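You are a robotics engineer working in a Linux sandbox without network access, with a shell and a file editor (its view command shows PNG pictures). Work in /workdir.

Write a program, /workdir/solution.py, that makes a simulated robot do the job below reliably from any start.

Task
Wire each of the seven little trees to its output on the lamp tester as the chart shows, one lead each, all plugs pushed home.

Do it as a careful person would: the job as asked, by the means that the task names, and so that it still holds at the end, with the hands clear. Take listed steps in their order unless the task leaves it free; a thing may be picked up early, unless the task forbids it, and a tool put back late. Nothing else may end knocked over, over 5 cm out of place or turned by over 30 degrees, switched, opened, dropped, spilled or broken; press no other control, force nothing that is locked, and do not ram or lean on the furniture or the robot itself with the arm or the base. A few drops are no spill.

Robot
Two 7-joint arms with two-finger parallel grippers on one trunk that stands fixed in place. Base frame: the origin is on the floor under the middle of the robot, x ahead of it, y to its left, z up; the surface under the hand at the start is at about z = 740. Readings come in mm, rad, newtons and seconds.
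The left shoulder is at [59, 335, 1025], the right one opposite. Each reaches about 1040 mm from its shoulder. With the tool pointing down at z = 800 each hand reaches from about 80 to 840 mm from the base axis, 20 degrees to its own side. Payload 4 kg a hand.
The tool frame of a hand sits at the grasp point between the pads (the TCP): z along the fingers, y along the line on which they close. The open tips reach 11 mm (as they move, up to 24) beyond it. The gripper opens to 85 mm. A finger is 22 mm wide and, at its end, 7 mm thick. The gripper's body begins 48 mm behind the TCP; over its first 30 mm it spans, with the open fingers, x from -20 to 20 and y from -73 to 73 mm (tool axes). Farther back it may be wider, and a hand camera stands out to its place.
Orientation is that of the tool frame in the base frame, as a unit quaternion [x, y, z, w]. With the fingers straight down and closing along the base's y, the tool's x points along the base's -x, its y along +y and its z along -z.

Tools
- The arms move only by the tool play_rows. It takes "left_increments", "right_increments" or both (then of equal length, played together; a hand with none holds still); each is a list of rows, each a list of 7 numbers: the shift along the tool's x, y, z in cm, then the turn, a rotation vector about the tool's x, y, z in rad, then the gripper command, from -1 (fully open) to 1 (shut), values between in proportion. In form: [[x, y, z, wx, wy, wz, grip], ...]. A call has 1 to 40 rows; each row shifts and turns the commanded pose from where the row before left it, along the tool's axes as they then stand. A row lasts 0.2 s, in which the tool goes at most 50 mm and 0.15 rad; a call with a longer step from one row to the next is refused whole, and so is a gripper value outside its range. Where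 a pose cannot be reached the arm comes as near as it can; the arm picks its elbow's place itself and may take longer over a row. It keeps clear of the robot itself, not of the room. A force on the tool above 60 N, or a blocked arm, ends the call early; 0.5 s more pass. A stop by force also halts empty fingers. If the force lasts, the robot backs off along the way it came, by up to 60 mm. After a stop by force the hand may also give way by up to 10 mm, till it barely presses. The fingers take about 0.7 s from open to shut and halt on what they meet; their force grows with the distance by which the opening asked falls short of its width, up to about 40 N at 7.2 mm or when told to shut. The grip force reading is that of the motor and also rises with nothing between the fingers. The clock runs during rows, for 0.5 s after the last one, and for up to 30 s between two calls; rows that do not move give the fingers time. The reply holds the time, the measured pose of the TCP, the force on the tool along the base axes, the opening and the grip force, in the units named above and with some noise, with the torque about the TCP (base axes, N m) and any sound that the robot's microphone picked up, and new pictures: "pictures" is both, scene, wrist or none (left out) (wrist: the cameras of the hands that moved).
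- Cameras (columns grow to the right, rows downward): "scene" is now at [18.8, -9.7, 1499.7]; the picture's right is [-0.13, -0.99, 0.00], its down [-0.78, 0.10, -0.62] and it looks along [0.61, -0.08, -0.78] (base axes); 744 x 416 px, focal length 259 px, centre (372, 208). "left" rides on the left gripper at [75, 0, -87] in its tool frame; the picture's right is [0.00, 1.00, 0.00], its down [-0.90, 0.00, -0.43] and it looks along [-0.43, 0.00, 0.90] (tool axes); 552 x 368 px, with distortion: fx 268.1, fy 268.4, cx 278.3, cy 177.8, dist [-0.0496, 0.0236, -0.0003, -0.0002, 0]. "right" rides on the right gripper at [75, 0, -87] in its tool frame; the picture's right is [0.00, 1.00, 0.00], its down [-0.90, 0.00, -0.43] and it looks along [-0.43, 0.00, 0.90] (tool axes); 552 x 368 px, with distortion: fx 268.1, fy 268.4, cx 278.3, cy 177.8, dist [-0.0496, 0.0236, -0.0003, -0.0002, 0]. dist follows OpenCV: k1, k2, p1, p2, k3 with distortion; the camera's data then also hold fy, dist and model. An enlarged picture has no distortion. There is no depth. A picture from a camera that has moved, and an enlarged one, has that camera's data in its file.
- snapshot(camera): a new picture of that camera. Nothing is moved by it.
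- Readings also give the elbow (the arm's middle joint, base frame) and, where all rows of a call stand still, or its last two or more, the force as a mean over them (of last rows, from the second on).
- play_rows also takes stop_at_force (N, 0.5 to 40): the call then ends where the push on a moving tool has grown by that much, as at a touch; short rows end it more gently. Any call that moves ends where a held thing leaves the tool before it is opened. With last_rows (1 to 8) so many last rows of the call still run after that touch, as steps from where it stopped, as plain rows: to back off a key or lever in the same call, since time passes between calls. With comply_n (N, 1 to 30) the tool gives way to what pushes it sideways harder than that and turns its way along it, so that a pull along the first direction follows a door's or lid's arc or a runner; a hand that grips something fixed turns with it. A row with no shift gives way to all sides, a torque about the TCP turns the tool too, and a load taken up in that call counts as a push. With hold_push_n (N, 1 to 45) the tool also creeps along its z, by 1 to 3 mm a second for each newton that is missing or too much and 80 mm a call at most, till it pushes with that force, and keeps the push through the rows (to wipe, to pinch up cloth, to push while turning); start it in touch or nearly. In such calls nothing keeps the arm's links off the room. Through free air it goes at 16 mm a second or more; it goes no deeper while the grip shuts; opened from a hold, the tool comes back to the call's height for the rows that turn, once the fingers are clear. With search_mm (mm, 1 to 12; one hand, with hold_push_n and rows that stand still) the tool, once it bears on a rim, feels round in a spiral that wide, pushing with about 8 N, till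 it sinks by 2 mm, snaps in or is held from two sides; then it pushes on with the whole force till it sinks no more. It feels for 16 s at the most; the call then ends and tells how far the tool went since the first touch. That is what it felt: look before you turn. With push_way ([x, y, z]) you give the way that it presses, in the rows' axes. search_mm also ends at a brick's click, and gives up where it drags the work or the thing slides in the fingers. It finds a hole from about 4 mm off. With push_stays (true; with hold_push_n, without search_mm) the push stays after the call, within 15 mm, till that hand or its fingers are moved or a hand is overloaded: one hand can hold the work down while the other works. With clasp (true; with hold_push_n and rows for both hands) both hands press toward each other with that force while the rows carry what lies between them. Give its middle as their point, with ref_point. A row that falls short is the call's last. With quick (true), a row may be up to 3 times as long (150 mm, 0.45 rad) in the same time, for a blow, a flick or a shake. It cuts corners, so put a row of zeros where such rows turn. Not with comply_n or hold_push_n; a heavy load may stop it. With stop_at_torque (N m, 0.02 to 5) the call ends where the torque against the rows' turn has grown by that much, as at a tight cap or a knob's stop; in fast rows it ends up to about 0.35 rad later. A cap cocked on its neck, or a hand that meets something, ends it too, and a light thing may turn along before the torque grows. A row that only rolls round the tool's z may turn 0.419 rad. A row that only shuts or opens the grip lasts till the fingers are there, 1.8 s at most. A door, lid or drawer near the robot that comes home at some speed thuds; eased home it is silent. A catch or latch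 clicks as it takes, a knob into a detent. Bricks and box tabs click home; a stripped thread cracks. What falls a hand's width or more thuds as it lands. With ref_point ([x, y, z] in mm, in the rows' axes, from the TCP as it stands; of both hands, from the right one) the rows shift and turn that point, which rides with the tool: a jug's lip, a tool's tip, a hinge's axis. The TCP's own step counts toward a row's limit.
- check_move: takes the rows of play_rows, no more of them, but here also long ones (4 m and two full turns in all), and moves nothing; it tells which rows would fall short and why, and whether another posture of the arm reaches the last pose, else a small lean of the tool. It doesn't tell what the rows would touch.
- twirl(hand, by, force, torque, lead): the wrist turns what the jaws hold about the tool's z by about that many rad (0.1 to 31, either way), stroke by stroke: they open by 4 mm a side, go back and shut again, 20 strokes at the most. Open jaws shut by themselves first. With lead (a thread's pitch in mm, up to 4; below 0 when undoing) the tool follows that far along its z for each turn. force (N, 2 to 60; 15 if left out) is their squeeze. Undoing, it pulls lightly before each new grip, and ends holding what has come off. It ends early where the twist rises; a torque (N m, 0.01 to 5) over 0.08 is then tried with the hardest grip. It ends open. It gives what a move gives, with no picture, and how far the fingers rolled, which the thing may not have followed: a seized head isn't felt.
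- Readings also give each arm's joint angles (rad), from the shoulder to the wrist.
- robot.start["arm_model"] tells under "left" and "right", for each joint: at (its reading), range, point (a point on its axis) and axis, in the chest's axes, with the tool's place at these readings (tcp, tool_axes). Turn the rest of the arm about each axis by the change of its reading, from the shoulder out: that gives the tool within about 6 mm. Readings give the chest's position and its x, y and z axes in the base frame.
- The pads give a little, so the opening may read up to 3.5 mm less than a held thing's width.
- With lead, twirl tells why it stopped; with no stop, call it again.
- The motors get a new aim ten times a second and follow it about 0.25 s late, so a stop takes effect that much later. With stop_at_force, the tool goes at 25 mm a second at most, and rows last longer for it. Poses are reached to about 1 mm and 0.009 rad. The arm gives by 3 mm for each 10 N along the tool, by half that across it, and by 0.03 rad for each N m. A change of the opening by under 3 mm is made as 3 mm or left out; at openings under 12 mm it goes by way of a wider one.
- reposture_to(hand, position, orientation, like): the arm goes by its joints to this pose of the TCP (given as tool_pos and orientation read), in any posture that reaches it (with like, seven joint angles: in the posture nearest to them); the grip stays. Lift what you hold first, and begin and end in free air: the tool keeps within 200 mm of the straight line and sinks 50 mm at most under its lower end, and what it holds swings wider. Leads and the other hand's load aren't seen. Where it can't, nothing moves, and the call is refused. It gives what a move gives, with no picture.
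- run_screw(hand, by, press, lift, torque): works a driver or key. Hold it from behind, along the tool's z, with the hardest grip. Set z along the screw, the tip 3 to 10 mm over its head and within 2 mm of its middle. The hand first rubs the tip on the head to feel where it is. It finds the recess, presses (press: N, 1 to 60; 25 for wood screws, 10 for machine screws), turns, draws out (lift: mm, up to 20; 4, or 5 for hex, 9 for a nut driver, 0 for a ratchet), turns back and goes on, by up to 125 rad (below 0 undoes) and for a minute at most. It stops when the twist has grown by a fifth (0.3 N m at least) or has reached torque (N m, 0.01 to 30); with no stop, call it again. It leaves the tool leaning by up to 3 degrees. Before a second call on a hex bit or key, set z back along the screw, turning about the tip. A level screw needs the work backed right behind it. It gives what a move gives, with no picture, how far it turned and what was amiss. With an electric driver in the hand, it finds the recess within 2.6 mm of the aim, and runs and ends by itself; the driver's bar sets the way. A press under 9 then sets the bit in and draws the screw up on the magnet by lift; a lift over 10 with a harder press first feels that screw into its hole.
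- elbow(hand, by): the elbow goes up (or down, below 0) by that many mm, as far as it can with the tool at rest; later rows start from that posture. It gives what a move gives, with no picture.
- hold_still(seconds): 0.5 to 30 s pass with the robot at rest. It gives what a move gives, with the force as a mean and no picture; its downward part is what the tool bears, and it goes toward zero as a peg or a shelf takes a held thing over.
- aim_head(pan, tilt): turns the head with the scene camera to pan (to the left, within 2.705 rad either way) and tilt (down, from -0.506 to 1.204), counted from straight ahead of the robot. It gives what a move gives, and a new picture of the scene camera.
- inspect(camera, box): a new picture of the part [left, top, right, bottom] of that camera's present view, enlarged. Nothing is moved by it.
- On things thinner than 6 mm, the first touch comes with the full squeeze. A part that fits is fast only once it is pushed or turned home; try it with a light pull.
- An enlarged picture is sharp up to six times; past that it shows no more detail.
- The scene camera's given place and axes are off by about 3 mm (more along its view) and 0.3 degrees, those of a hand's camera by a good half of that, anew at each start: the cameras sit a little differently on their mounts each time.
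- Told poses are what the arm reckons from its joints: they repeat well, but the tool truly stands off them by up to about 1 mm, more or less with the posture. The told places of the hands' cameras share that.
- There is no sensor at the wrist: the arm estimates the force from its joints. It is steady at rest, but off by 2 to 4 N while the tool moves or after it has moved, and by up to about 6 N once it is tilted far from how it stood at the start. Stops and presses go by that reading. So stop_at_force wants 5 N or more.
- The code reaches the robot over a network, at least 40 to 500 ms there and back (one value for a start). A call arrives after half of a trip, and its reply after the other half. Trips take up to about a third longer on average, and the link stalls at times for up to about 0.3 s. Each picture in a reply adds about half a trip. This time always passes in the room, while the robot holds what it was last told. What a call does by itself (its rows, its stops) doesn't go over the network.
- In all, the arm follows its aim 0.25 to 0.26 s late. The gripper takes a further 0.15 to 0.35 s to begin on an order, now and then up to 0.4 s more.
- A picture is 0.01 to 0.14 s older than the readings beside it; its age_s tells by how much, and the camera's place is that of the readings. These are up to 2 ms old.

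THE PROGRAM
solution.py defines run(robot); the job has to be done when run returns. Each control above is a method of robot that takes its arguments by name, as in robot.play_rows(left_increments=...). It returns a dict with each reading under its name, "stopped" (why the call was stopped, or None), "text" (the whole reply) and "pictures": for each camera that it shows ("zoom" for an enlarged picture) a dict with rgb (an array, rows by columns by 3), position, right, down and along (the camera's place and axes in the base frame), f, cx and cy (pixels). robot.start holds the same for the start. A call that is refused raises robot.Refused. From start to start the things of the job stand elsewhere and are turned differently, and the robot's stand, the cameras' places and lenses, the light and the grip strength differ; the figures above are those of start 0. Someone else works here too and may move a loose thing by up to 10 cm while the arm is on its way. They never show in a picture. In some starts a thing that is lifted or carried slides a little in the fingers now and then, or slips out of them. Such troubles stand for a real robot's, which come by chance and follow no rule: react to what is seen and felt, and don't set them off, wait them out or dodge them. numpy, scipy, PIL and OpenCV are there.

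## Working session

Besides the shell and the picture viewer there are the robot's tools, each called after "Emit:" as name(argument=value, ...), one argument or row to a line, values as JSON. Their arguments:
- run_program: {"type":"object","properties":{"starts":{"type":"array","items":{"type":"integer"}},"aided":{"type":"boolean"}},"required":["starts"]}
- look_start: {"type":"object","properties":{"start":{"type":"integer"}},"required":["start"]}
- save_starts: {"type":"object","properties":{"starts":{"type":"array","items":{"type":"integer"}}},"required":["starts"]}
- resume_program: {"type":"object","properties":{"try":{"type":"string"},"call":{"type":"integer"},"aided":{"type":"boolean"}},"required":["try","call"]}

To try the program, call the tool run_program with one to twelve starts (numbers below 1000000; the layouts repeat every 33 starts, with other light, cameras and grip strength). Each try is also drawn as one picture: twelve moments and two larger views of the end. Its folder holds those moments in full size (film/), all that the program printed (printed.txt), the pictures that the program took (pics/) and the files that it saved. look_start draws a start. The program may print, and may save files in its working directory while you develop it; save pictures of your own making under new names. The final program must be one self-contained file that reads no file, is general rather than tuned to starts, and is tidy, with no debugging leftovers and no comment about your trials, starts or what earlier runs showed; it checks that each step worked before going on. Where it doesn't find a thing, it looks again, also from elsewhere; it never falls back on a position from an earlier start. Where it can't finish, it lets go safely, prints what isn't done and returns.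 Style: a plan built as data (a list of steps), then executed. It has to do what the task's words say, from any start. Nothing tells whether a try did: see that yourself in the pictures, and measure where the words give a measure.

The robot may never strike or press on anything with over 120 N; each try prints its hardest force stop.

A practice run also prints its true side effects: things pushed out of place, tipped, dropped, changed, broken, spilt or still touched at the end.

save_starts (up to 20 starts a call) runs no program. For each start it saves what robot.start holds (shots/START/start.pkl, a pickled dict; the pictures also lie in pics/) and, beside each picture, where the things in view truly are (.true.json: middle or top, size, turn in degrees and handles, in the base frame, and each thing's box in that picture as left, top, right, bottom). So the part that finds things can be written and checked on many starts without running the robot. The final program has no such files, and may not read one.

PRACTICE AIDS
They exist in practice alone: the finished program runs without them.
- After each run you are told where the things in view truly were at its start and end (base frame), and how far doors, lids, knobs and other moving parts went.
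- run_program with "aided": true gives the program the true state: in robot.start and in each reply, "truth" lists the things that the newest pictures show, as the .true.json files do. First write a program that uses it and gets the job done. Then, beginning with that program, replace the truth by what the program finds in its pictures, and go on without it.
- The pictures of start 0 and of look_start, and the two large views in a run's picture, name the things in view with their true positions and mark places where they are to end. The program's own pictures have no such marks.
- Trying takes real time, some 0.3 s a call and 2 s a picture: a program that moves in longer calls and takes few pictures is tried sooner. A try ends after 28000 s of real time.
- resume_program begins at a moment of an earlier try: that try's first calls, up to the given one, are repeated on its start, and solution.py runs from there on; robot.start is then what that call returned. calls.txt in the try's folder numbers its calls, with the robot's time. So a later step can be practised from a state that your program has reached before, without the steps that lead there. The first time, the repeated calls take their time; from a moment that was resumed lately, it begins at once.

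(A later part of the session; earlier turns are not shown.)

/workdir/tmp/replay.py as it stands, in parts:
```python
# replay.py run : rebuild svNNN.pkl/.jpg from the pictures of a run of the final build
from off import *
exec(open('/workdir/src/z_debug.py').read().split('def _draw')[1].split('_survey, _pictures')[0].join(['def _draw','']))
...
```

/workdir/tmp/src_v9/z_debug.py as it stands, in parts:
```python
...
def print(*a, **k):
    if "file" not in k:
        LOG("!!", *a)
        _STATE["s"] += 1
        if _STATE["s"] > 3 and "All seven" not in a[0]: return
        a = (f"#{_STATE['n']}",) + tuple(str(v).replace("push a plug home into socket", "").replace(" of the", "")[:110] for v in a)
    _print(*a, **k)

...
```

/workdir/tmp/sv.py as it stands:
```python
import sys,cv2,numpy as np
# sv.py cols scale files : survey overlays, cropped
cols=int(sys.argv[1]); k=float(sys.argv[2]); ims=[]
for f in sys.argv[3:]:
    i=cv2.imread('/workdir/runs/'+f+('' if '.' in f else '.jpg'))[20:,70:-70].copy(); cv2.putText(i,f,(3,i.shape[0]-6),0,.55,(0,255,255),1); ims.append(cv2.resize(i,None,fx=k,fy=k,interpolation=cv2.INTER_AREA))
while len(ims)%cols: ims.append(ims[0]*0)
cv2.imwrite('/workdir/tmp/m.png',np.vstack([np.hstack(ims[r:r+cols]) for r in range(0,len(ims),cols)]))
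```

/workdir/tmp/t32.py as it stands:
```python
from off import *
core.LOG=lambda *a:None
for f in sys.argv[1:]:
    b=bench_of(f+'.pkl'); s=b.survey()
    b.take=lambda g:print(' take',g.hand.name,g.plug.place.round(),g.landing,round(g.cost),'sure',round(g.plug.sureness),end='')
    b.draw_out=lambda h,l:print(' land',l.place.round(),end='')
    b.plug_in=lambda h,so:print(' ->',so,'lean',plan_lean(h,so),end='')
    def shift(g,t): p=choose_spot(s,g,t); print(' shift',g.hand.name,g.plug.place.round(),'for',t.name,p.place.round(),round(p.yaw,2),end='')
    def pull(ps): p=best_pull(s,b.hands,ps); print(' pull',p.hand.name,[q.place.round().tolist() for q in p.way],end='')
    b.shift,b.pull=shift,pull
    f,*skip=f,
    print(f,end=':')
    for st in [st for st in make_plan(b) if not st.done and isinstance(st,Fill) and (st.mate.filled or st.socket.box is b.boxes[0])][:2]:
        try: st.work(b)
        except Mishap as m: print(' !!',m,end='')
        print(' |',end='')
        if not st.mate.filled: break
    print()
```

View /workdir/tmp/m2.png

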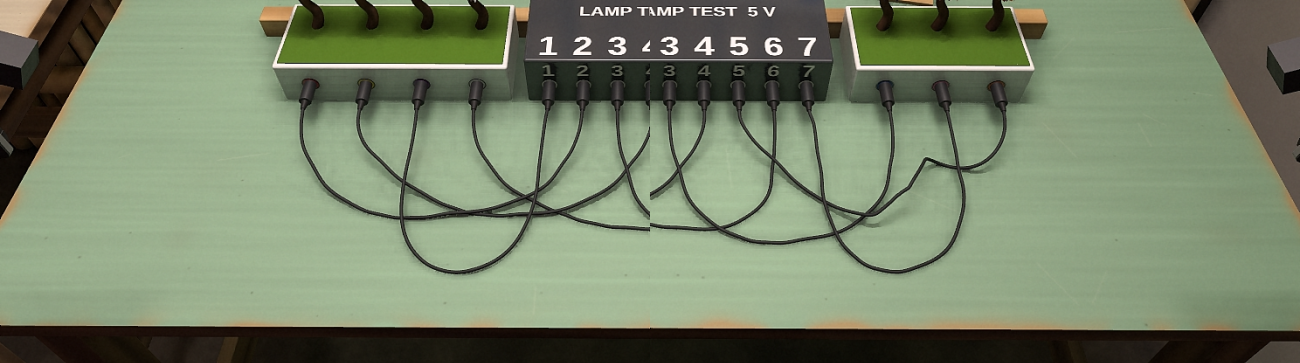

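View /workdir/tmp/m.png

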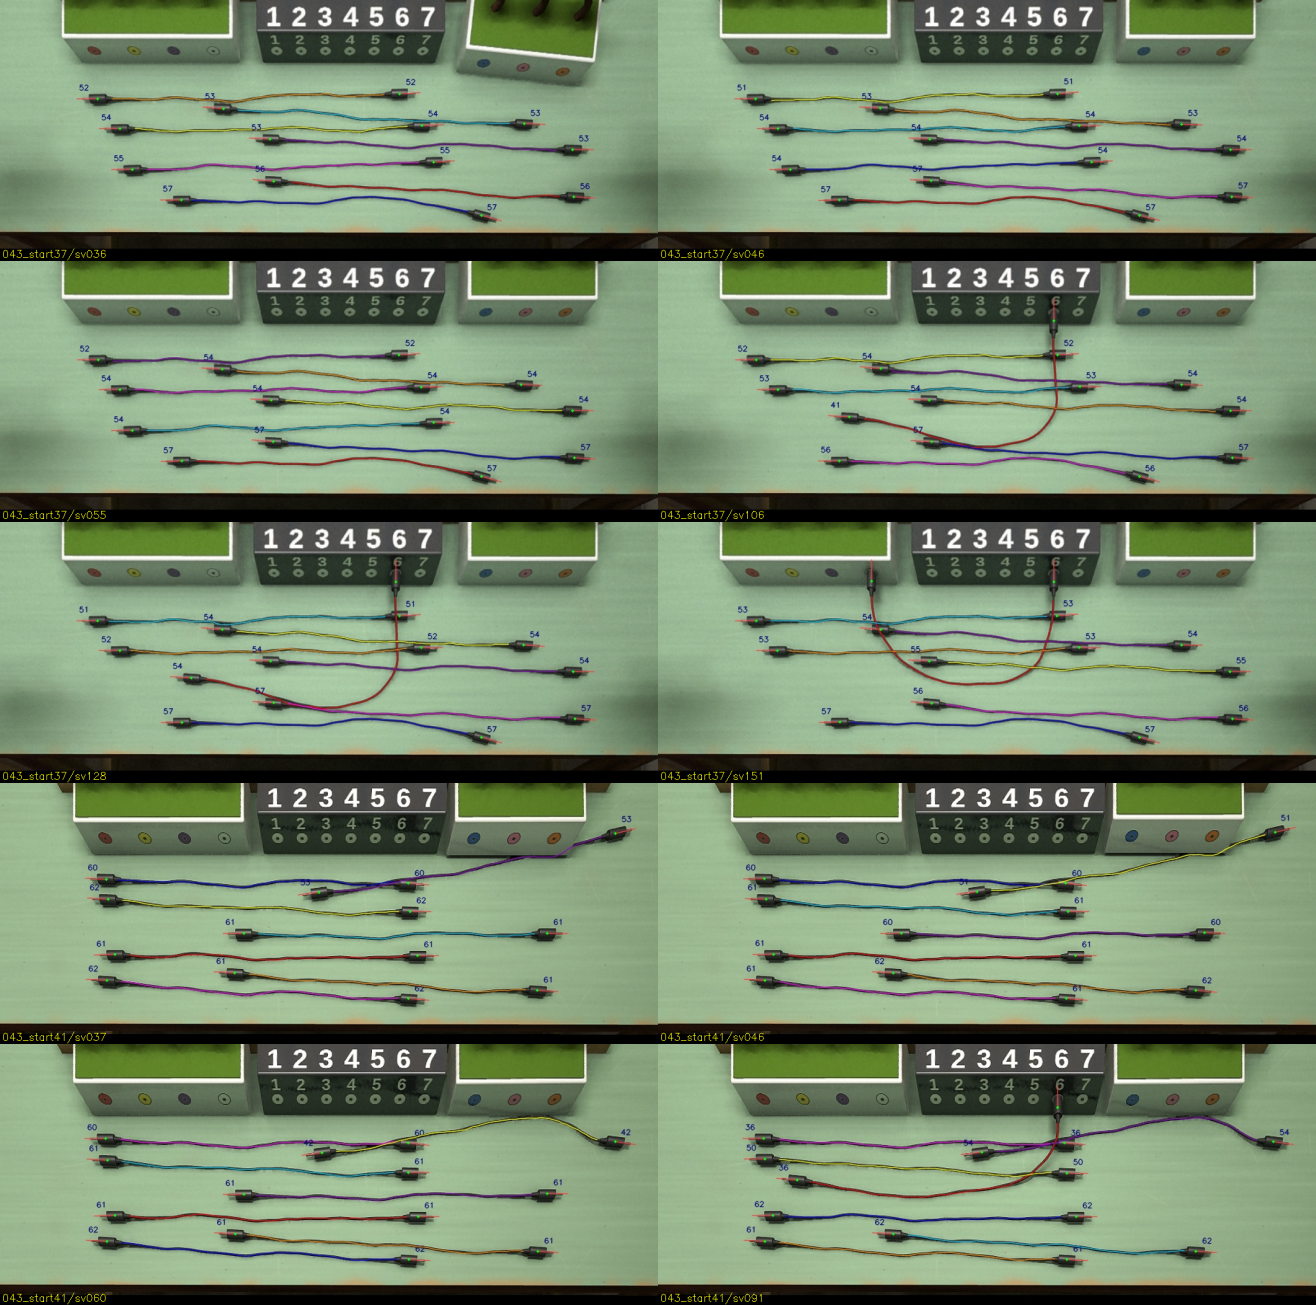

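Emit:
run_program(
  starts=[44,45,46,47,48,49,50,51,52,86,93,88],
)

```text
start 44: the program ran to its end; ended at 919 s after 419 calls; force stops 0; side effects: none; picture: runs/044_start44/film.png
truly, at the start (base frame, mm): test lead middle [427.0, 55.0, 743.0]; lead plug middle [436.0, 299.0, 747.0], turned 177.0 degrees; lead plug middle [420.0, -189.0, 747.0], turned -1.0 degrees; test lead middle [445.0, -118.0, 742.0]; lead plug middle [440.0, 126.0, 747.0], turned -179.0 degrees; lead plug middle [452.0, -362.0, 747.0], turned 2.0 degrees; test lead middle [489.0, 21.0, 743.0]; lead plug middle [497.0, 265.0, 747.0], turned -2.0 degrees; lead plug middle [479.0, -222.0, 747.0], turned 177.0 degrees; test lead middle [561.0, -82.0, 744.0]; lead plug middle [581.0, 147.0, 747.0], turned -160.0 degrees; lead plug middle [509.0, -311.0, 747.0], turned 8.0 degrees; test lead middle [538.0, -4.0, 744.0]; lead plug middle [565.0, 238.0, 747.0], turned 175.0 degrees; lead plug middle [514.0, -246.0, 747.0], turned -22.0 degrees; test lead middle [528.0, -121.0, 743.0]
truly, at the end (base frame, mm): test lead middle [512.0, 106.0, 752.0]; lead plug middle [637.0, 36.0, 770.0], turned 90.0 degrees; lead plug middle [637.0, 184.0, 770.0], turned 91.0 degrees; test lead middle [526.0, -257.0, 751.0]; lead plug middle [637.0, -394.0, 770.0], turned 88.0 degrees; lead plug middle [637.0, -116.0, 770.0], turned 94.0 degrees; test lead middle [540.0, 84.0, 750.0]; lead plug middle [637.0, -78.0, 770.0], turned -88.0 degrees; lead plug middle [637.0, 246.0, 770.0], turned -94.0 degrees; test lead middle [536.0, 152.0, 754.0]; lead plug middle [637.0, -2.0, 770.0], turned -90.0 degrees; lead plug middle [637.0, 308.0, 770.0], turned -90.0 degrees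; test lead middle [519.0, -148.0, 751.0]; lead plug middle [637.0, -270.0, 770.0], turned 89.0 degrees; lead plug middle [637.0, -40.0, 770.0], turned 97.0 degrees; test lead middle [545.0, -42.0, 751.0]
push a plug home into socket 4 of the long trough: the fingers came down on something
push a plug home into socket 4 of the long trough: the fingers came down on something
push a plug home into socket 7 of the tester: no cord can be pinched
push a plug home into socket 7 of the tester: no cord can be pinched
push a plug home into socket 7 of the tester: no cord can be pinched
push a plug home into socket 7 of the tester: no cord can be pinched
push a plug home into socket 2 of the short trough: no cord can be pinched
push a plug home into socket 2 of the short trough: no cord can be pinched
push a plug home into socket 2 of the short trough: no cord can be pinched
push a plug home into socket 2 of the short trough: no cord can be pinched
push a plug home into socket 7 of the tester: no cord can be pinched
push a plug home into socket 7 of the tester: no cord can be pinched
push a plug home into socket 7 of the tester: no cord can be pinched
push a plug home into socket 7 of the tester: no cord can be pinched
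push a plug home into socket 2 of the short trough: no cord can be pinched
push a plug home into socket 2 of the short trough: no cord can be pinched
push a plug home into socket 2 of the short trough: no cord can be pinched
push a plug home into socket 2 of the short trough: no cord can be pinched
push a plug home into socket 7 of the tester: no cord can be pinched
push a plug home into socket 7 of the tester: no cord can be pinched
push a plug home into socket 7 of the tester: no cord can be pinched
push a plug home into socket 7 of the tester: no cord can be pinched
push a plug home into socket 2 of the short trough: no cord can be pinched
push a plug home into socket 2 of the short trough: no cord can be pinched
push a plug home into socket 2 of the short trough: no cord can be pinched
push a plug home into socket 2 of the short trough: no cord can be pinched
Not done: push a plug home into socket 7 of the tester
Not done: push a plug home into socket 2 of the short trough

start 45: the program ran to its end; ended at 1025 s after 367 calls; force stops 0; side effects: none; picture: runs/044_start45/film.png
truly, at the start (base frame, mm): test lead middle [307.0, 73.0, 743.0]; lead plug middle [307.0, 317.0, 747.0], turned 180.0 degrees; lead plug middle [309.0, -171.0, 747.0], turned 1.0 degrees; test lead middle [386.0, -165.0, 743.0]; lead plug middle [353.0, 76.0, 747.0], turned -180.0 degrees; lead plug middle [418.0, -406.0, 747.0], turned 7.0 degrees; test lead middle [393.0, 22.0, 743.0]; lead plug middle [395.0, 266.0, 747.0], turned 0.0 degrees; lead plug middle [388.0, -222.0, 747.0], turned -174.0 degrees; test lead middle [370.0, -56.0, 743.0]; lead plug middle [364.0, 186.0, 747.0], turned 8.0 degrees; lead plug middle [381.0, -298.0, 747.0],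 turned -179.0 degrees; test lead middle [434.0, 128.0, 742.0]; lead plug middle [436.0, 372.0, 747.0], turned 179.0 degrees; lead plug middle [431.0, -116.0, 747.0], turned -1.0 degrees; test lead middle [423.0, -73.0, 743.0]
truly, at the end (base frame, mm): test lead middle [411.0, 158.0, 752.0]; lead plug middle [537.0, 86.0, 770.0], turned 90.0 degrees; lead plug middle [537.0, 227.0, 770.0], turned 91.0 degrees; test lead middle [411.0, -221.0, 751.0]; lead plug middle [537.0, -292.0, 770.0], turned 85.0 degrees; lead plug middle [537.0, -142.0, 770.0], turned 94.0 degrees; test lead middle [423.0, -121.0, 751.0]; lead plug middle [537.0, -230.0, 770.0], turned 89.0 degrees; lead plug middle [537.0, 10.0, 770.0], turned 90.0 degrees; test lead middle [426.0, 27.0, 749.0]; lead plug middle [537.0, -104.0, 770.0], turned -87.0 degrees; lead plug middle [537.0, 164.0, 770.0], turned 92.0 degrees; test lead middle [437.0, 124.0, 750.0]; lead plug middle [536.0, -28.0, 770.0], turned 89.0 degrees; lead plug middle [537.0, 288.0, 770.0], turned 91.0 degrees; test lead middle [430.0, -210.0, 751.0]
All seven trees are wired.

start 46: the program ran to its end; ended at 668 s after 292 calls; force stops 0; side effects: lamp trough was pushed out of place; picture: runs/044_start46/film.png
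truly, at the start (base frame, mm): test lead middle [444.0, 17.0, 743.0]; lead plug middle [468.0, 260.0, 747.0], turned 175.0 degrees; lead plug middle [422.0, -226.0, 747.0], turned -5.0 degrees; test lead middle [410.0, -158.0, 742.0]; lead plug middle [407.0, 86.0, 747.0], turned -180.0 degrees; lead plug middle [414.0, -402.0, 747.0], turned 1.0 degrees; test lead middle [386.0, 54.0, 743.0]; lead plug middle [409.0, 297.0, 747.0], turned -5.0 degrees; lead plug middle [362.0, -189.0, 747.0], turned 174.0 degrees; test lead middle [452.0, -96.0, 743.0]; lead plug middle [416.0, 143.0, 747.0], turned -156.0 degrees; lead plug middle [457.0, -340.0, 747.0], turned 0.0 degrees; test lead middle [480.0, 152.0, 743.0]; lead plug middle [478.0, 394.0, 747.0], turned 3.0 degrees; lead plug middle [413.0, -73.0, 750.0], turned 142.0 degrees; test lead middle [508.0, -53.0, 743.0]
truly, at the end (base frame, mm): test lead middle [396.0, 237.0, 760.0]; lead plug middle [526.0, 75.0, 770.0], turned 52.0 degrees; lead plug middle [464.0, 347.0, 769.0], turned 66.0 degrees; test lead middle [406.0, -158.0, 742.0]; lead plug middle [404.0, 86.0, 747.0], turned 167.0 degrees; lead plug middle [413.0, -402.0, 747.0], turned 3.0 degrees; test lead middle [435.0, 263.0, 781.0]; lead plug middle [570.0, 137.0, 770.0], turned -142.0 degrees; lead plug middle [500.0, 397.0, 770.0], turned 62.0 degrees; test lead middle [424.0, -46.0, 744.0]; lead plug middle [360.0, 143.0, 748.0], turned 26.0 degrees; lead plug middle [448.0, -283.0, 747.0], turned 13.0 degrees; test lead middle [424.0, 209.0, 779.0]; lead plug middle [592.0, 168.0, 770.0], turned 54.0 degrees; lead plug middle [427.0, 297.0, 770.0], turned 62.0 degrees; test lead middle [429.0, 71.0, 763.0]
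push a plug home into socket 3 of the tester: the lead is caught or has slipped
push a plug home into socket 3 of the tester: the plug is not where it was
look at the table: the tester is not to be seen
look at the table: the tester is not to be seen
look at the table: the tester is not to be seen
look at the table: the tester is not to be seen
look at the table: the tester is not to be seen
Not done: push a plug home into socket 3 of the tester
Not done: push a plug home into socket 1 of the short trough
Not done: push a plug home into socket 5 of the tester
Not done: push a plug home into socket 3 of the short trough
Not done: push a plug home into socket 7 of the tester
Not done: push a plug home into socket 2 of the short trough

start 47: the program ran to its end; ended at 955 s after 383 calls; force stops 0; side effects: none; picture: runs/044_start47/film.png
truly, at the start (base frame, mm): test lead middle [409.0, 20.0, 743.0]; lead plug middle [405.0, 264.0, 747.0], turned -179.0 degrees; lead plug middle [415.0, -224.0, 747.0], turned 2.0 degrees; test lead middle [456.0, -143.0, 742.0]; lead plug middle [462.0, 101.0, 747.0], turned 178.0 degrees; lead plug middle [453.0, -387.0, 747.0], turned 0.0 degrees; test lead middle [484.0, 54.0, 743.0]; lead plug middle [473.0, 298.0, 747.0], turned 3.0 degrees; lead plug middle [494.0, -190.0, 747.0], turned -178.0 degrees; test lead middle [544.0, -42.0, 743.0]; lead plug middle [572.0, 200.0, 747.0], turned -5.0 degrees; lead plug middle [514.0, -284.0, 747.0], turned 172.0 degrees; test lead middle [542.0, 155.0, 743.0]; lead plug middle [526.0, 399.0, 747.0], turned -177.0 degrees; lead plug middle [560.0, -88.0, 747.0], turned -3.0 degrees; test lead middle [584.0, -157.0, 743.0]
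truly, at the end (base frame, mm): test lead middle [512.0, 170.0, 752.0]; lead plug middle [637.0, 86.0, 770.0], turned 90.0 degrees; lead plug middle [637.0, 237.0, 770.0], turned 91.0 degrees; test lead middle [516.0, -211.0, 750.0]; lead plug middle [637.0, -302.0, 770.0], turned 90.0 degrees; lead plug middle [637.0, -142.0, 770.0], turned 90.0 degrees; test lead middle [529.0, 36.0, 749.0]; lead plug middle [637.0, -104.0, 770.0], turned -89.0 degrees; lead plug middle [637.0, 174.0, 770.0], turned 153.0 degrees; test lead middle [523.0, -113.0, 750.0]; lead plug middle [637.0, -240.0, 770.0], turned -87.0 degrees; lead plug middle [637.0, 10.0, 770.0], turned -91.0 degrees; test lead middle [534.0, 200.0, 752.0]; lead plug middle [637.0, 48.0, 770.0], turned 90.0 degrees; lead plug middle [637.0, 360.0, 770.0], turned 90.0 degrees; test lead middle [531.0, -213.0, 751.0]
All seven trees are wired.

start 48: the program ran to its end; ended at 1007 s after 360 calls; force stops 0; side effects: none; picture: runs/044_start48/film.png
truly, at the start (base frame, mm): test lead middle [424.0, 148.0, 743.0]; lead plug middle [436.0, 392.0, 747.0], turned 177.0 degrees; lead plug middle [414.0, -96.0, 747.0], turned -2.0 degrees; test lead middle [433.0, -100.0, 742.0]; lead plug middle [443.0, 144.0, 747.0], turned 177.0 degrees; lead plug middle [426.0, -344.0, 747.0], turned -1.0 degrees; test lead middle [477.0, -11.0, 743.0]; lead plug middle [474.0, 233.0, 747.0], turned 1.0 degrees; lead plug middle [480.0, -255.0, 747.0], turned -179.0 degrees; test lead middle [551.0, 19.0, 743.0]; lead plug middle [561.0, 263.0, 747.0], turned -2.0 degrees; lead plug middle [539.0, -225.0, 747.0], turned 177.0 degrees; test lead middle [498.0, 58.0, 743.0]; lead plug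 middle [526.0, 300.0, 747.0], turned 174.0 degrees; lead plug middle [440.0, -177.0, 747.0], turned -25.0 degrees; test lead middle [578.0, -70.0, 743.0]
truly, at the end (base frame, mm): test lead middle [513.0, 153.0, 751.0]; lead plug middle [636.0, 81.0, 770.0], turned 90.0 degrees; lead plug middle [637.0, 237.0, 770.0], turned 92.0 degrees; test lead middle [512.0, -238.0, 752.0]; lead plug middle [637.0, -310.0, 770.0], turned 86.0 degrees; lead plug middle [637.0, -147.0, 770.0], turned -98.0 degrees; test lead middle [543.0, 126.0, 751.0]; lead plug middle [637.0, -33.0, 770.0], turned 89.0 degrees; lead plug middle [637.0, 298.0, 770.0], turned 93.0 degrees; test lead middle [522.0, -120.0, 751.0]; lead plug middle [637.0, -248.0, 770.0], turned 50.0 degrees; lead plug middle [637.0, 5.0, 770.0], turned -92.0 degrees; test lead middle [529.0, 25.0, 750.0]; lead plug middle [637.0, -109.0, 770.0], turned 89.0 degrees; lead plug middle [637.0, 174.0, 770.0], turned 91.0 degrees; test lead middle [532.0, -221.0, 752.0]
All seven trees are wired.

start 49: the program ran to its end; ended at 924 s after 366 calls; force stops 0; side effects: none; picture: runs/044_start49/film.png
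truly, at the start (base frame, mm): test lead middle [405.0, 18.0, 743.0]; lead plug middle [400.0, 262.0, 747.0], turned -179.0 degrees; lead plug middle [412.0, -226.0, 747.0], turned 2.0 degrees; test lead middle [450.0, -174.0, 742.0]; lead plug middle [450.0, 70.0, 747.0], turned 180.0 degrees; lead plug middle [452.0, -418.0, 747.0], turned 1.0 degrees; test lead middle [475.0, 92.0, 743.0]; lead plug middle [465.0, 336.0, 747.0], turned 3.0 degrees; lead plug middle [484.0, -152.0, 747.0], turned -178.0 degrees; test lead middle [524.0, -99.0, 743.0]; lead plug middle [527.0, 145.0, 747.0], turned 0.0 degrees; lead plug middle [519.0, -343.0, 747.0], turned 178.0 degrees; test lead middle [542.0, 45.0, 742.0]; lead plug middle [551.0, 288.0, 747.0], turned 177.0 degrees; lead plug middle [534.0, -199.0, 747.0], turned -1.0 degrees; test lead middle [564.0, -183.0, 743.0]
truly, at the end (base frame, mm): test lead middle [512.0, -263.0, 752.0]; lead plug middle [637.0, -347.0, 770.0], turned 89.0 degrees; lead plug middle [637.0, -193.0, 770.0], turned 92.0 degrees; test lead middle [521.0, -162.0, 751.0]; lead plug middle [637.0, -286.0, 770.0], turned 88.0 degrees; lead plug middle [637.0, -41.0, 770.0], turned -91.0 degrees; test lead middle [541.0, 76.0, 750.0]; lead plug middle [637.0, -79.0, 770.0], turned -89.0 degrees; lead plug middle [637.0, 240.0, 770.0], turned 94.0 degrees; test lead middle [532.0, -33.0, 749.0]; lead plug middle [637.0, -155.0, 770.0], turned -89.0 degrees; lead plug middle [637.0, 116.0, 770.0], turned -93.0 degrees; test lead middle [529.0, -264.0, 752.0]; lead plug middle [637.0, -409.0, 770.0], turned 89.0 degrees; lead plug middle [637.0, -117.0, 770.0], turned 91.0 degrees; test lead middle [512.0, 121.0, 752.0]
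All seven trees are wired.

start 50: the program ran to its end; ended at 883 s after 355 calls; force stops 0; side effects: none; picture: runs/044_start50/film.png
truly, at the start (base frame, mm): test lead middle [476.0, 165.0, 743.0]; lead plug middle [500.0, 408.0, 747.0], turned 174.0 degrees; lead plug middle [454.0, -78.0, 747.0], turned -5.0 degrees; test lead middle [491.0, -20.0, 742.0]; lead plug middle [508.0, 223.0, 747.0], turned 176.0 degrees; lead plug middle [478.0, -261.0, 747.0], turned 7.0 degrees; test lead middle [498.0, 56.0, 744.0]; lead plug middle [502.0, 299.0, 747.0], turned 178.0 degrees; lead plug middle [548.0, -177.0, 747.0], turned 26.0 degrees; test lead middle [577.0, -146.0, 743.0]; lead plug middle [577.0, 98.0, 747.0], turned 0.0 degrees; lead plug middle [575.0, -389.0, 747.0], turned 179.0 degrees; test lead middle [606.0, 136.0, 742.0]; lead plug middle [616.0, 380.0, 747.0], turned 177.0 degrees; lead plug middle [598.0, -107.0, 747.0], turned -1.0 degrees; test lead middle [627.0, -45.0, 743.0]
truly, at the end (base frame, mm): test lead middle [564.0, 171.0, 751.0]; lead plug middle [687.0, 86.0, 770.0], turned 89.0 degrees; lead plug middle [687.0, 236.0, 770.0], turned 91.0 degrees; test lead middle [561.0, -218.0, 752.0]; lead plug middle [687.0, -283.0, 770.0], turned 86.0 degrees; lead plug middle [687.0, -142.0, 770.0], turned -105.0 degrees; test lead middle [570.0, -105.0, 752.0]; lead plug middle [687.0, -221.0, 770.0], turned -89.0 degrees; lead plug middle [687.0, 10.0, 770.0], turned -90.0 degrees; test lead middle [580.0, 30.0, 749.0]; lead plug middle [687.0, -104.0, 770.0], turned -89.0 degrees; lead plug middle [687.0, 174.0, 770.0], turned -91.0 degrees; test lead middle [585.0, 203.0, 751.0]; lead plug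 middle [687.0, 48.0, 770.0], turned 88.0 degrees; lead plug middle [687.0, 360.0, 770.0], turned 92.0 degrees; test lead middle [577.0, -209.0, 752.0]
All seven trees are wired.

start 51: the program ran to its end; ended at 927 s after 357 calls; force stops 0; side effects: none; picture: runs/044_start51/film.png
truly, at the start (base frame, mm): test lead middle [477.0, 200.0, 742.0]; lead plug middle [529.0, 438.0, 747.0], turned 167.0 degrees; lead plug middle [425.0, -37.0, 747.0], turned -7.0 degrees; test lead middle [449.0, -87.0, 743.0]; lead plug middle [447.0, 157.0, 747.0], turned 176.0 degrees; lead plug middle [454.0, -330.0, 747.0], turned 1.0 degrees; test lead middle [494.0, -15.0, 743.0]; lead plug middle [520.0, 222.0, 747.0], turned 10.0 degrees; lead plug middle [477.0, -254.0, 747.0], turned -171.0 degrees; test lead middle [480.0, -138.0, 743.0]; lead plug middle [485.0, 102.0, 747.0], turned -13.0 degrees; lead plug middle [494.0, -379.0, 747.0], turned 175.0 degrees; test lead middle [606.0, 54.0, 743.0]; lead plug middle [560.0, 287.0, 747.0], turned 177.0 degrees; lead plug middle [605.0, -179.0, 747.0], turned -19.0 degrees; test lead middle [558.0, -71.0, 743.0]
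truly, at the end (base frame, mm): test lead middle [535.0, 200.0, 752.0]; lead plug middle [636.0, 48.0, 770.0], turned -88.0 degrees; lead plug middle [637.0, 357.0, 770.0], turned -95.0 degrees; test lead middle [511.0, -217.0, 752.0]; lead plug middle [637.0, -288.0, 770.0], turned -90.0 degrees; lead plug middle [637.0, -142.0, 770.0], turned -91.0 degrees; test lead middle [528.0, 34.0, 750.0]; lead plug middle [636.0, -104.0, 770.0], turned -88.0 degrees; lead plug middle [637.0, 171.0, 770.0], turned -94.0 degrees; test lead middle [529.0, -205.0, 752.0]; lead plug middle [637.0, -351.0, 770.0], turned -87.0 degrees; lead plug middle [636.0, -66.0, 770.0], turned -90.0 degrees; test lead middle [538.0, 130.0, 751.0]; lead plug middle [636.0, -28.0, 770.0], turned 88.0 degrees; lead plug middle [637.0, 295.0, 770.0], turned 92.0 degrees; test lead middle [519.0, -108.0, 752.0]
All seven trees are wired.

start 52: the program ran to its end; ended at 950 s after 361 calls; force stops 0; side effects: none; picture: runs/044_start52/film.png
truly, at the start (base frame, mm): test lead middle [523.0, -99.0, 743.0]; lead plug middle [503.0, 145.0, 747.0], turned -176.0 degrees; lead plug middle [544.0, -342.0, 747.0], turned 5.0 degrees; test lead middle [509.0, -240.0, 742.0]; lead plug middle [502.0, 4.0, 747.0], turned -179.0 degrees; lead plug middle [519.0, -483.0, 747.0], turned 3.0 degrees; test lead middle [579.0, -107.0, 743.0]; lead plug middle [563.0, 136.0, 747.0], turned 4.0 degrees; lead plug middle [592.0, -351.0, 747.0], turned -177.0 degrees; test lead middle [557.0, -207.0, 743.0]; lead plug middle [551.0, 37.0, 747.0], turned 2.0 degrees; lead plug middle [561.0, -451.0, 747.0], turned -179.0 degrees; test lead middle [590.0, 42.0, 742.0]; lead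 plug middle [584.0, 286.0, 747.0], turned -179.0 degrees; lead plug middle [597.0, -201.0, 747.0], turned 2.0 degrees; test lead middle [640.0, -189.0, 743.0]
truly, at the end (base frame, mm): test lead middle [596.0, 32.0, 752.0]; lead plug middle [687.0, -128.0, 770.0], turned -90.0 degrees; lead plug middle [687.0, 205.0, 770.0], turned -92.0 degrees; test lead middle [561.0, -324.0, 753.0]; lead plug middle [687.0, -384.0, 770.0], turned 88.0 degrees; lead plug middle [687.0, -242.0, 770.0], turned 97.0 degrees; test lead middle [582.0, -68.0, 750.0]; lead plug middle [687.0, -204.0, 770.0], turned -90.0 degrees; lead plug middle [687.0, 81.0, 770.0], turned -91.0 degrees; test lead middle [570.0, -203.0, 751.0]; lead plug middle [687.0, -322.0, 770.0], turned -88.0 degrees; lead plug middle [687.0, -90.0, 770.0], turned -91.0 degrees; test lead middle [562.0, 69.0, 752.0]; lead plug middle [687.0, -14.0, 770.0], turned -89.0 degrees; lead plug middle [687.0, 143.0, 770.0], turned 93.0 degrees; test lead middle [577.0, -302.0, 755.0]
All seven trees are wired.

start 86: the program ran to its end; ended at 1046 s after 392 calls; force stops 0; side effects: none; picture: runs/044_start86/film.png
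truly, at the start (base frame, mm): test lead middle [641.0, 216.0, 743.0]; lead plug middle [643.0, 459.0, 747.0], turned 1.0 degrees; lead plug middle [598.0, -22.0, 747.0], turned 163.0 degrees; test lead middle [658.0, 8.0, 742.0]; lead plug middle [669.0, 251.0, 747.0], turned 177.0 degrees; lead plug middle [648.0, -236.0, 747.0], turned -2.0 degrees; test lead middle [582.0, 93.0, 743.0]; lead plug middle [572.0, 336.0, 747.0], turned 3.0 degrees; lead plug middle [590.0, -151.0, 747.0], turned -179.0 degrees; test lead middle [604.0, -120.0, 743.0]; lead plug middle [612.0, 124.0, 747.0], turned -2.0 degrees; lead plug middle [594.0, -364.0, 747.0], turned 177.0 degrees; test lead middle [563.0, 20.0, 742.0]; lead plug middle [556.0, 264.0, 747.0], turned -179.0 degrees; lead plug middle [571.0, -224.0, 747.0], turned 2.0 degrees; test lead middle [668.0, -141.0, 743.0]
truly, at the end (base frame, mm): test lead middle [618.0, 180.0, 752.0]; test lead middle [627.0, 40.0, 749.0]; lead plug middle [737.0, -98.0, 770.0], turned -89.0 degrees; test lead middle [639.0, 133.0, 752.0]; lead plug middle [737.0, -22.0, 770.0], turned -90.0 degrees; test lead middle [613.0, -203.0, 751.0]; lead plug middle [737.0, -287.0, 770.0], turned 77.0 degrees; lead plug middle [737.0, -136.0, 770.0], turned -91.0 degrees; test lead middle [687.0, -103.0, 752.0]; lead plug middle [737.0, 16.0, 770.0], turned -90.0 degrees; lead plug middle [737.0, -225.0, 770.0], turned -90.0 degrees; test lead middle [630.0, -207.0, 752.0]; lead plug middle [737.0, -349.0, 770.0], turned -89.0 degrees; lead plug middle [737.0, -60.0, 770.0], turned -90.0 degrees; test lead middle [637.0, 204.0, 751.0]; lead plug middle [737.0, 360.0, 770.0], turned -90.0 degrees
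All seven trees are wired.

start 93: the program ran to its end; ended at 930 s after 366 calls; force stops 0; side effects: none; picture: runs/044_start93/film.png
truly, at the start (base frame, mm): test lead middle [407.0, 33.0, 743.0]; lead plug middle [404.0, 277.0, 747.0], turned -180.0 degrees; lead plug middle [411.0, -211.0, 747.0], turned 1.0 degrees; test lead middle [437.0, -81.0, 742.0]; lead plug middle [448.0, 163.0, 747.0], turned 177.0 degrees; lead plug middle [428.0, -324.0, 747.0], turned -2.0 degrees; test lead middle [481.0, 34.0, 743.0]; lead plug middle [482.0, 278.0, 747.0], turned 0.0 degrees; lead plug middle [479.0, -210.0, 747.0], turned 179.0 degrees; test lead middle [519.0, -68.0, 743.0]; lead plug middle [510.0, 176.0, 747.0], turned 3.0 degrees; lead plug middle [527.0, -311.0, 747.0], turned -179.0 degrees; test lead middle [530.0, 36.0, 742.0]; lead plug middle [523.0, 280.0, 747.0], turned -179.0 degrees; lead plug middle [531.0, -207.0, 747.0], turned -4.0 degrees; test lead middle [551.0, -143.0, 743.0]
truly, at the end (base frame, mm): test lead middle [511.0, -270.0, 752.0]; lead plug middle [637.0, -338.0, 770.0], turned 87.0 degrees; lead plug middle [637.0, -192.0, 770.0], turned -93.0 degrees; test lead middle [528.0, -260.0, 752.0]; lead plug middle [637.0, -400.0, 770.0], turned 88.0 degrees; lead plug middle [637.0, -116.0, 770.0], turned 95.0 degrees; test lead middle [545.0, 78.0, 752.0]; lead plug middle [637.0, -78.0, 770.0], turned -89.0 degrees; lead plug middle [637.0, 253.0, 770.0], turned 92.0 degrees; test lead middle [530.0, -15.0, 749.0]; lead plug middle [637.0, -154.0, 770.0], turned -89.0 degrees; lead plug middle [637.0, 129.0, 770.0], turned 109.0 degrees; test lead middle [512.0, 110.0, 752.0]; lead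 plug middle [637.0, 36.0, 770.0], turned -88.0 degrees; lead plug middle [637.0, 191.0, 770.0], turned 91.0 degrees; test lead middle [520.0, -156.0, 753.0]
All seven trees are wired.

start 88: the program ran to its end; ended at 942 s after 371 calls; force stops 0; side effects: none; picture: runs/044_start88/film.png
truly, at the start (base frame, mm): test lead middle [433.0, 72.0, 743.0]; lead plug middle [432.0, 316.0, 747.0], turned 180.0 degrees; lead plug middle [435.0, -172.0, 747.0], turned 1.0 degrees; test lead middle [455.0, -98.0, 742.0]; lead plug middle [437.0, 145.0, 747.0], turned -176.0 degrees; lead plug middle [474.0, -341.0, 747.0], turned 5.0 degrees; test lead middle [490.0, 45.0, 743.0]; lead plug middle [506.0, 289.0, 747.0], turned -3.0 degrees; lead plug middle [472.0, -198.0, 747.0], turned 175.0 degrees; test lead middle [609.0, -39.0, 756.0]; lead plug middle [678.0, 180.0, 807.0], turned -23.0 degrees; lead plug middle [592.0, -277.0, 747.0], turned -179.0 degrees; test lead middle [556.0, 47.0, 742.0]; lead plug middle [565.0, 291.0, 747.0], turned 177.0 degrees; lead plug middle [548.0, -196.0, 747.0], turned -1.0 degrees; test lead middle [577.0, -104.0, 743.0]
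truly, at the end (base frame, mm): test lead middle [513.0, 162.0, 751.0]; lead plug middle [637.0, 79.0, 770.0], turned -88.0 degrees; lead plug middle [637.0, 237.0, 770.0], turned 132.0 degrees; test lead middle [520.0, -107.0, 752.0]; lead plug middle [637.0, -236.0, 770.0], turned 86.0 degrees; lead plug middle [637.0, 3.0, 770.0], turned 91.0 degrees; test lead middle [542.0, 130.0, 751.0]; lead plug middle [637.0, -35.0, 770.0], turned -88.0 degrees; test lead middle [558.0, 46.0, 763.0]; lead plug middle [637.0, -111.0, 770.0], turned -91.0 degrees; test lead middle [511.0, -227.0, 752.0]; lead plug middle [637.0, -298.0, 770.0], turned 87.0 degrees; lead plug middle [637.0, -149.0, 770.0], turned 92.0 degrees; test lead middle [534.0, -206.0, 756.0]; lead plug middle [637.0, -360.0, 770.0], turned 78.0 degrees; lead plug middle [637.0, -73.0, 770.0], turned 102.0 degrees
All seven trees are wired.
```

```bash
cd /workdir/tmp; sed -i 's/^from off import \*/from off import */' replay.py; (timeout 500 python replay.py 044_start44 > /tmp/rp44.txt 2>&1 &); sleep 5; timeout 500 python replay.py 044_start46 2>&1 | tail -3 | cut -c1-400; ls ../runs/044_start46/*.jpg | xargs -n1 basename | tr '\n' ' '; python sv.py 2 0.62 $(ls ../runs/044_start46/*.jpg | tail -8 | sed 's#../runs/##; s#.jpg##')
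```

```text
  File "/workdir/tmp/core.py", line 1312, in survey
    raise Mishap(f"the {box.name} is not to be seen")
core.Mishap: the tester is not to be seen
sv008.jpg sv017.jpg sv026.jpg sv035.jpg sv045.jpg sv054.jpg sv085.jpg sv113.jpg sv141.jpg sv165.jpg sv192.jpg sv214.jpg sv241.jpg sv264.jpg sv282.jpg sv289.jpg sv297.jpg sv303.jpg 
```

View /workdir/tmp/m.png

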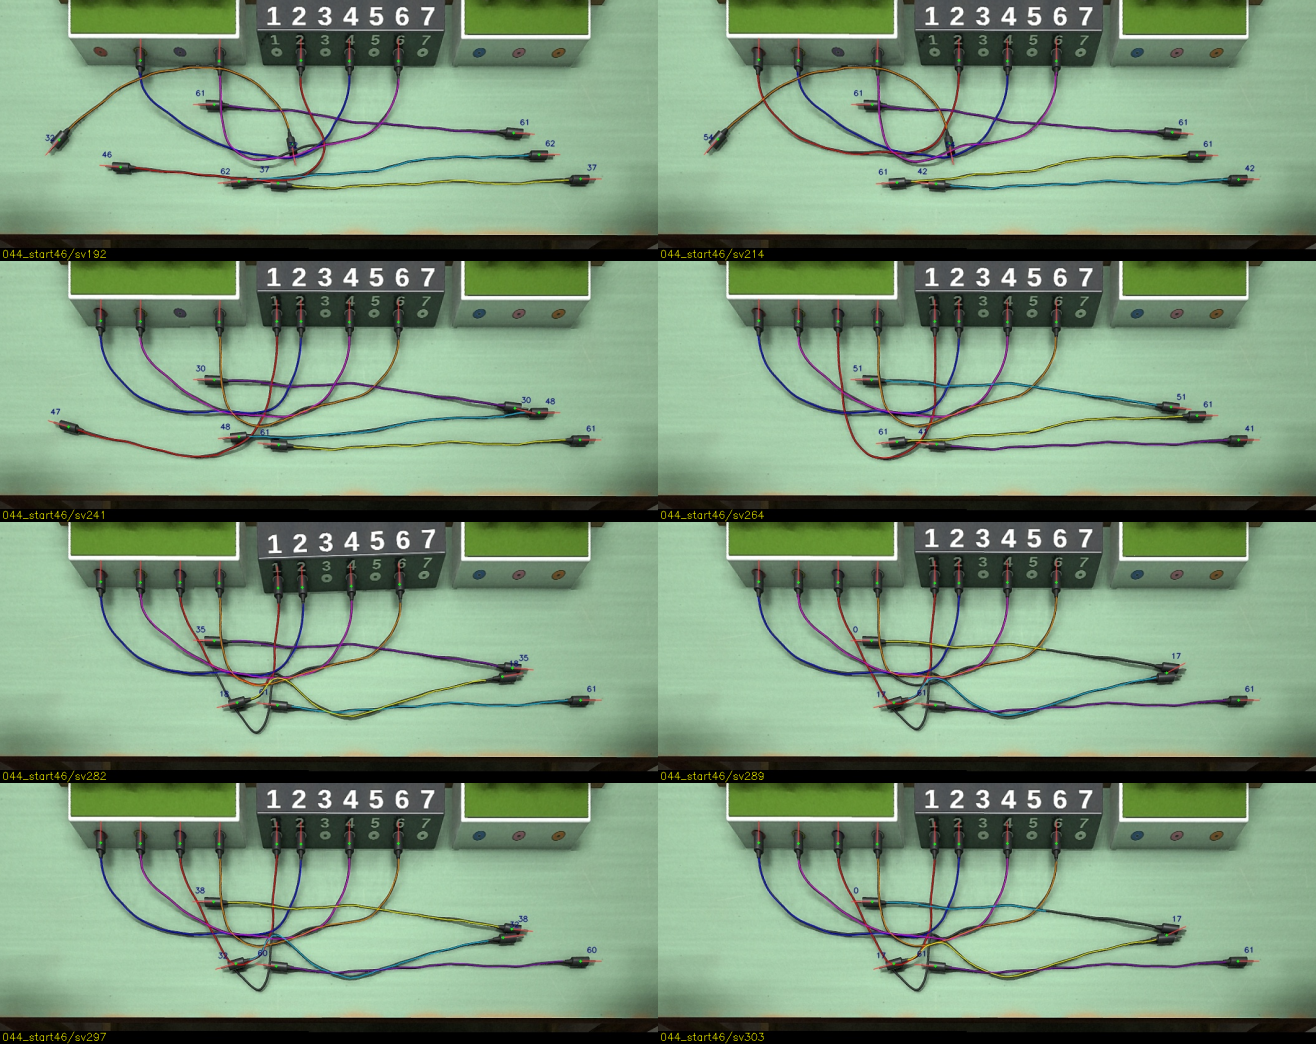

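View /workdir/runs/044_start46/film.png

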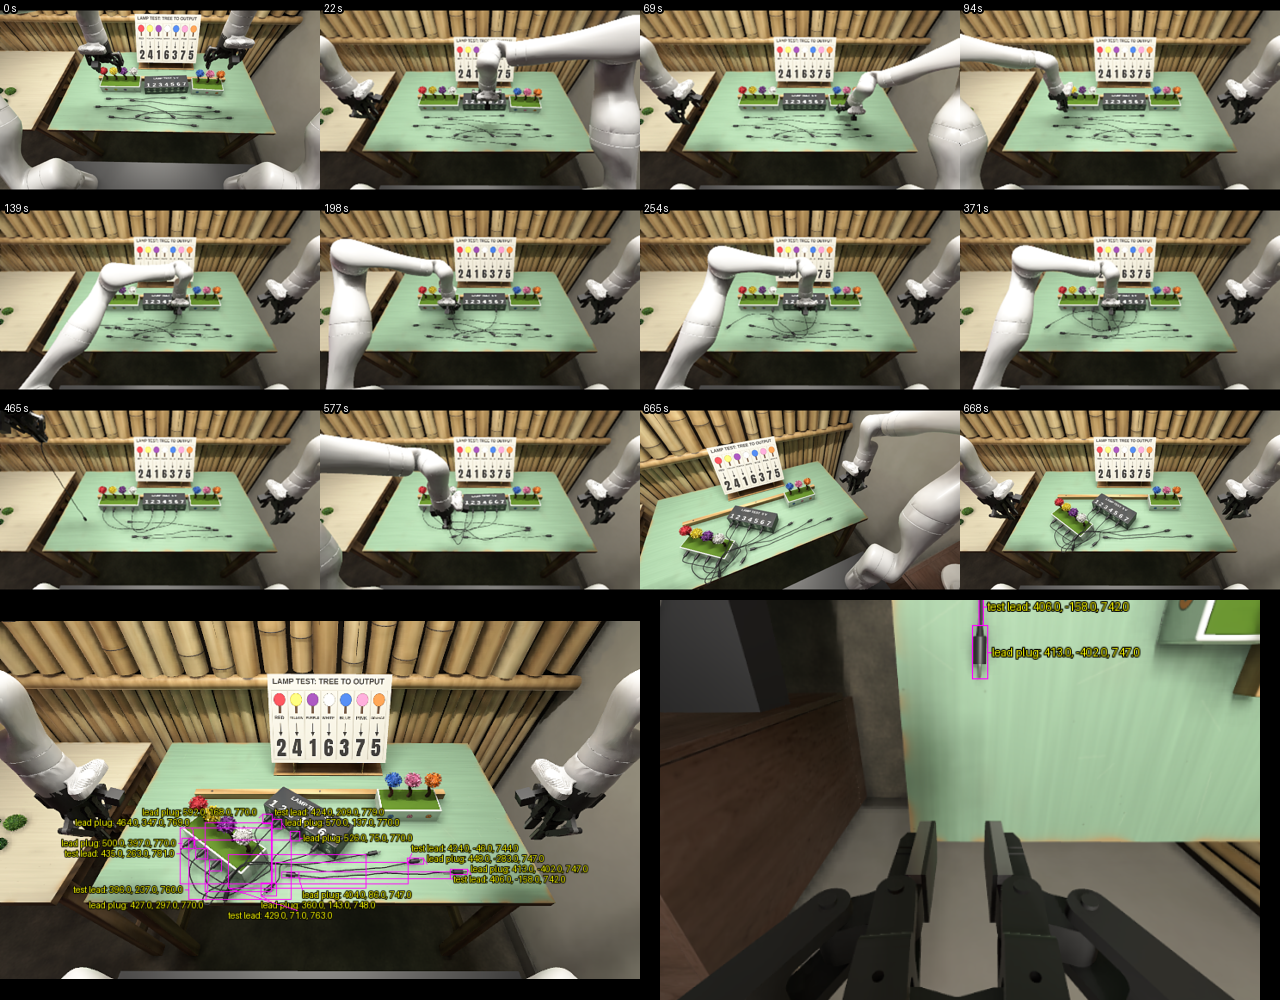

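```bash
cd /workdir/tmp; sed -n '222,292p' ../runs/044_start46/calls.txt | awk '{printf "%s:%s:%s ", $1,$2,substr($4,1,4)}'; echo; ls ../runs/044_start46/pics | grep png | tail -32 | tr '\n' ' '; python t32.py 044_start46/sv264 044_start46/sv289 044_start46/sv297 044_start46/sv303 | cut -c1-200; python - <<'X'
import json,glob,cv2,numpy as np
F=[f for f in sorted(glob.glob('/workdir/runs/044_start46/pics/*.png')) if int(f.split('/')[-1][:3])>=264 and ('left' in f or 'right' in f)]
ims=[]
for f in F:
    c=json.load(open(f[:-4]+'.json')); print(f.split('/')[-1],np.round(c['position']),np.round(c['right'],2))
    im=cv2.imread(f); cv2.putText(im,f.split('/')[-1],(5,20),0,.7,(0,0,255),2); ims.append(im)
while len(ims)%2: ims.append(0*ims[0])
cv2.imwrite('m.png',np.vstack([np.hstack(ims[k:k+2]) for k in range(0,len(ims),2)]))
X
```

```text
222:543.1:play 223:546.5:play 224:546.6:insp 225:546.7:insp 226:551.6:play 227:552.8:play 228:554.5:play 229:556.4:play 230:557.6:play 231:559.0:play 232:560.8:play 233:567.1:play 234:569.1:play 235:570.3:play 236:571.5:play 237:573.6:play 238:575.0:play 239:577.0:play 240:579.6:play 241:579.7:insp 242:579.8:insp 243:586.5:play 244:589.6:play 245:590.8:play 246:592.8:play 247:596.2:play 248:596.3:insp 249:596.5:insp 250:602.9:play 251:605.6:play 252:606.8:play 253:608.8:play 254:612.2:play 255:612.3:insp 256:612.4:insp 257:616.8:play 258:618.1:play 259:620.0:play 260:622.1:play 261:622.2:insp 262:622.4:insp 263:626.7:play 264:628.4:play 265:630.0:play 266:631.2:play 267:632.6:play 268:634.4:play 269:636.0:play 270:637.8:play 271:639.6:play 272:642.4:play 273:644.0:play 274:645.6:play 275:649.0:play 276:651.1:play 277:653.1:play 278:653.2:insp 279:653.4:insp 280:655.7:aim_ 281:655.8:insp 282:656.0:insp 283:658.6:aim_ 284:658.7:insp 285:658.9:insp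 286:661.7:aim_ 287:661.9:insp 288:662.0:insp 289:664.7:aim_ 290:664.9:insp 291:665.0:insp 292:668.0:aim_ 
251_left.png 264_zoom.png 265_zoom.png 266_left.png 267_left.png 282_zoom.png 283_zoom.png 289_zoom.png 290_zoom.png 297_zoom.png 298_zoom.png 299_right.png 300_right.png 303_zoom.png 304_zoom.png 305_left.png 316_left.png 321_zoom.png 322_zoom.png 323_scene.png 324_zoom.png 325_zoom.png 326_scene.png 327_zoom.png 328_zoom.png 329_scene.png 330_zoom.png 331_zoom.png 332_scene.png 333_zoom.png 334_zoom.png 335_scene.png 044_start46/sv264: take left [407. 149. 747.] -10.0 40 sure 40 land [426. 345. 765.] -> socket 3 of the tester lean -0.0 |
044_start46/sv289: take right [ 455. -285.  747.] -10.0 0 sure 41 land [ 456. -300.  765.] -> socket 3 of the tester lean 0.0 |
044_start46/sv297: take right [ 449. -277.  747.] -36 75 sure 20 land [ 426. -210.  765.] -> socket 3 of the tester lean 0.0 |
044_start46/sv303: shift left [507. 190. 747.] for left [396. 285. 765.] 2.05 |
266_left.png [420.  48. 935.] [-1.  -0.1  0. ]
267_left.png [420.  49. 937.] [-1.  -0.1  0. ]
299_right.png [ 436. -182.  936.] [0.99 0.17 0.  ]
300_right.png [ 435. -181.  938.] [0.99 0.17 0.  ]
305_left.png [505.  90. 937.] [-1.    0.03 -0.  ]
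316_left.png [430. 219. 875.] [-0.88 -0.47 -0.  ]
```

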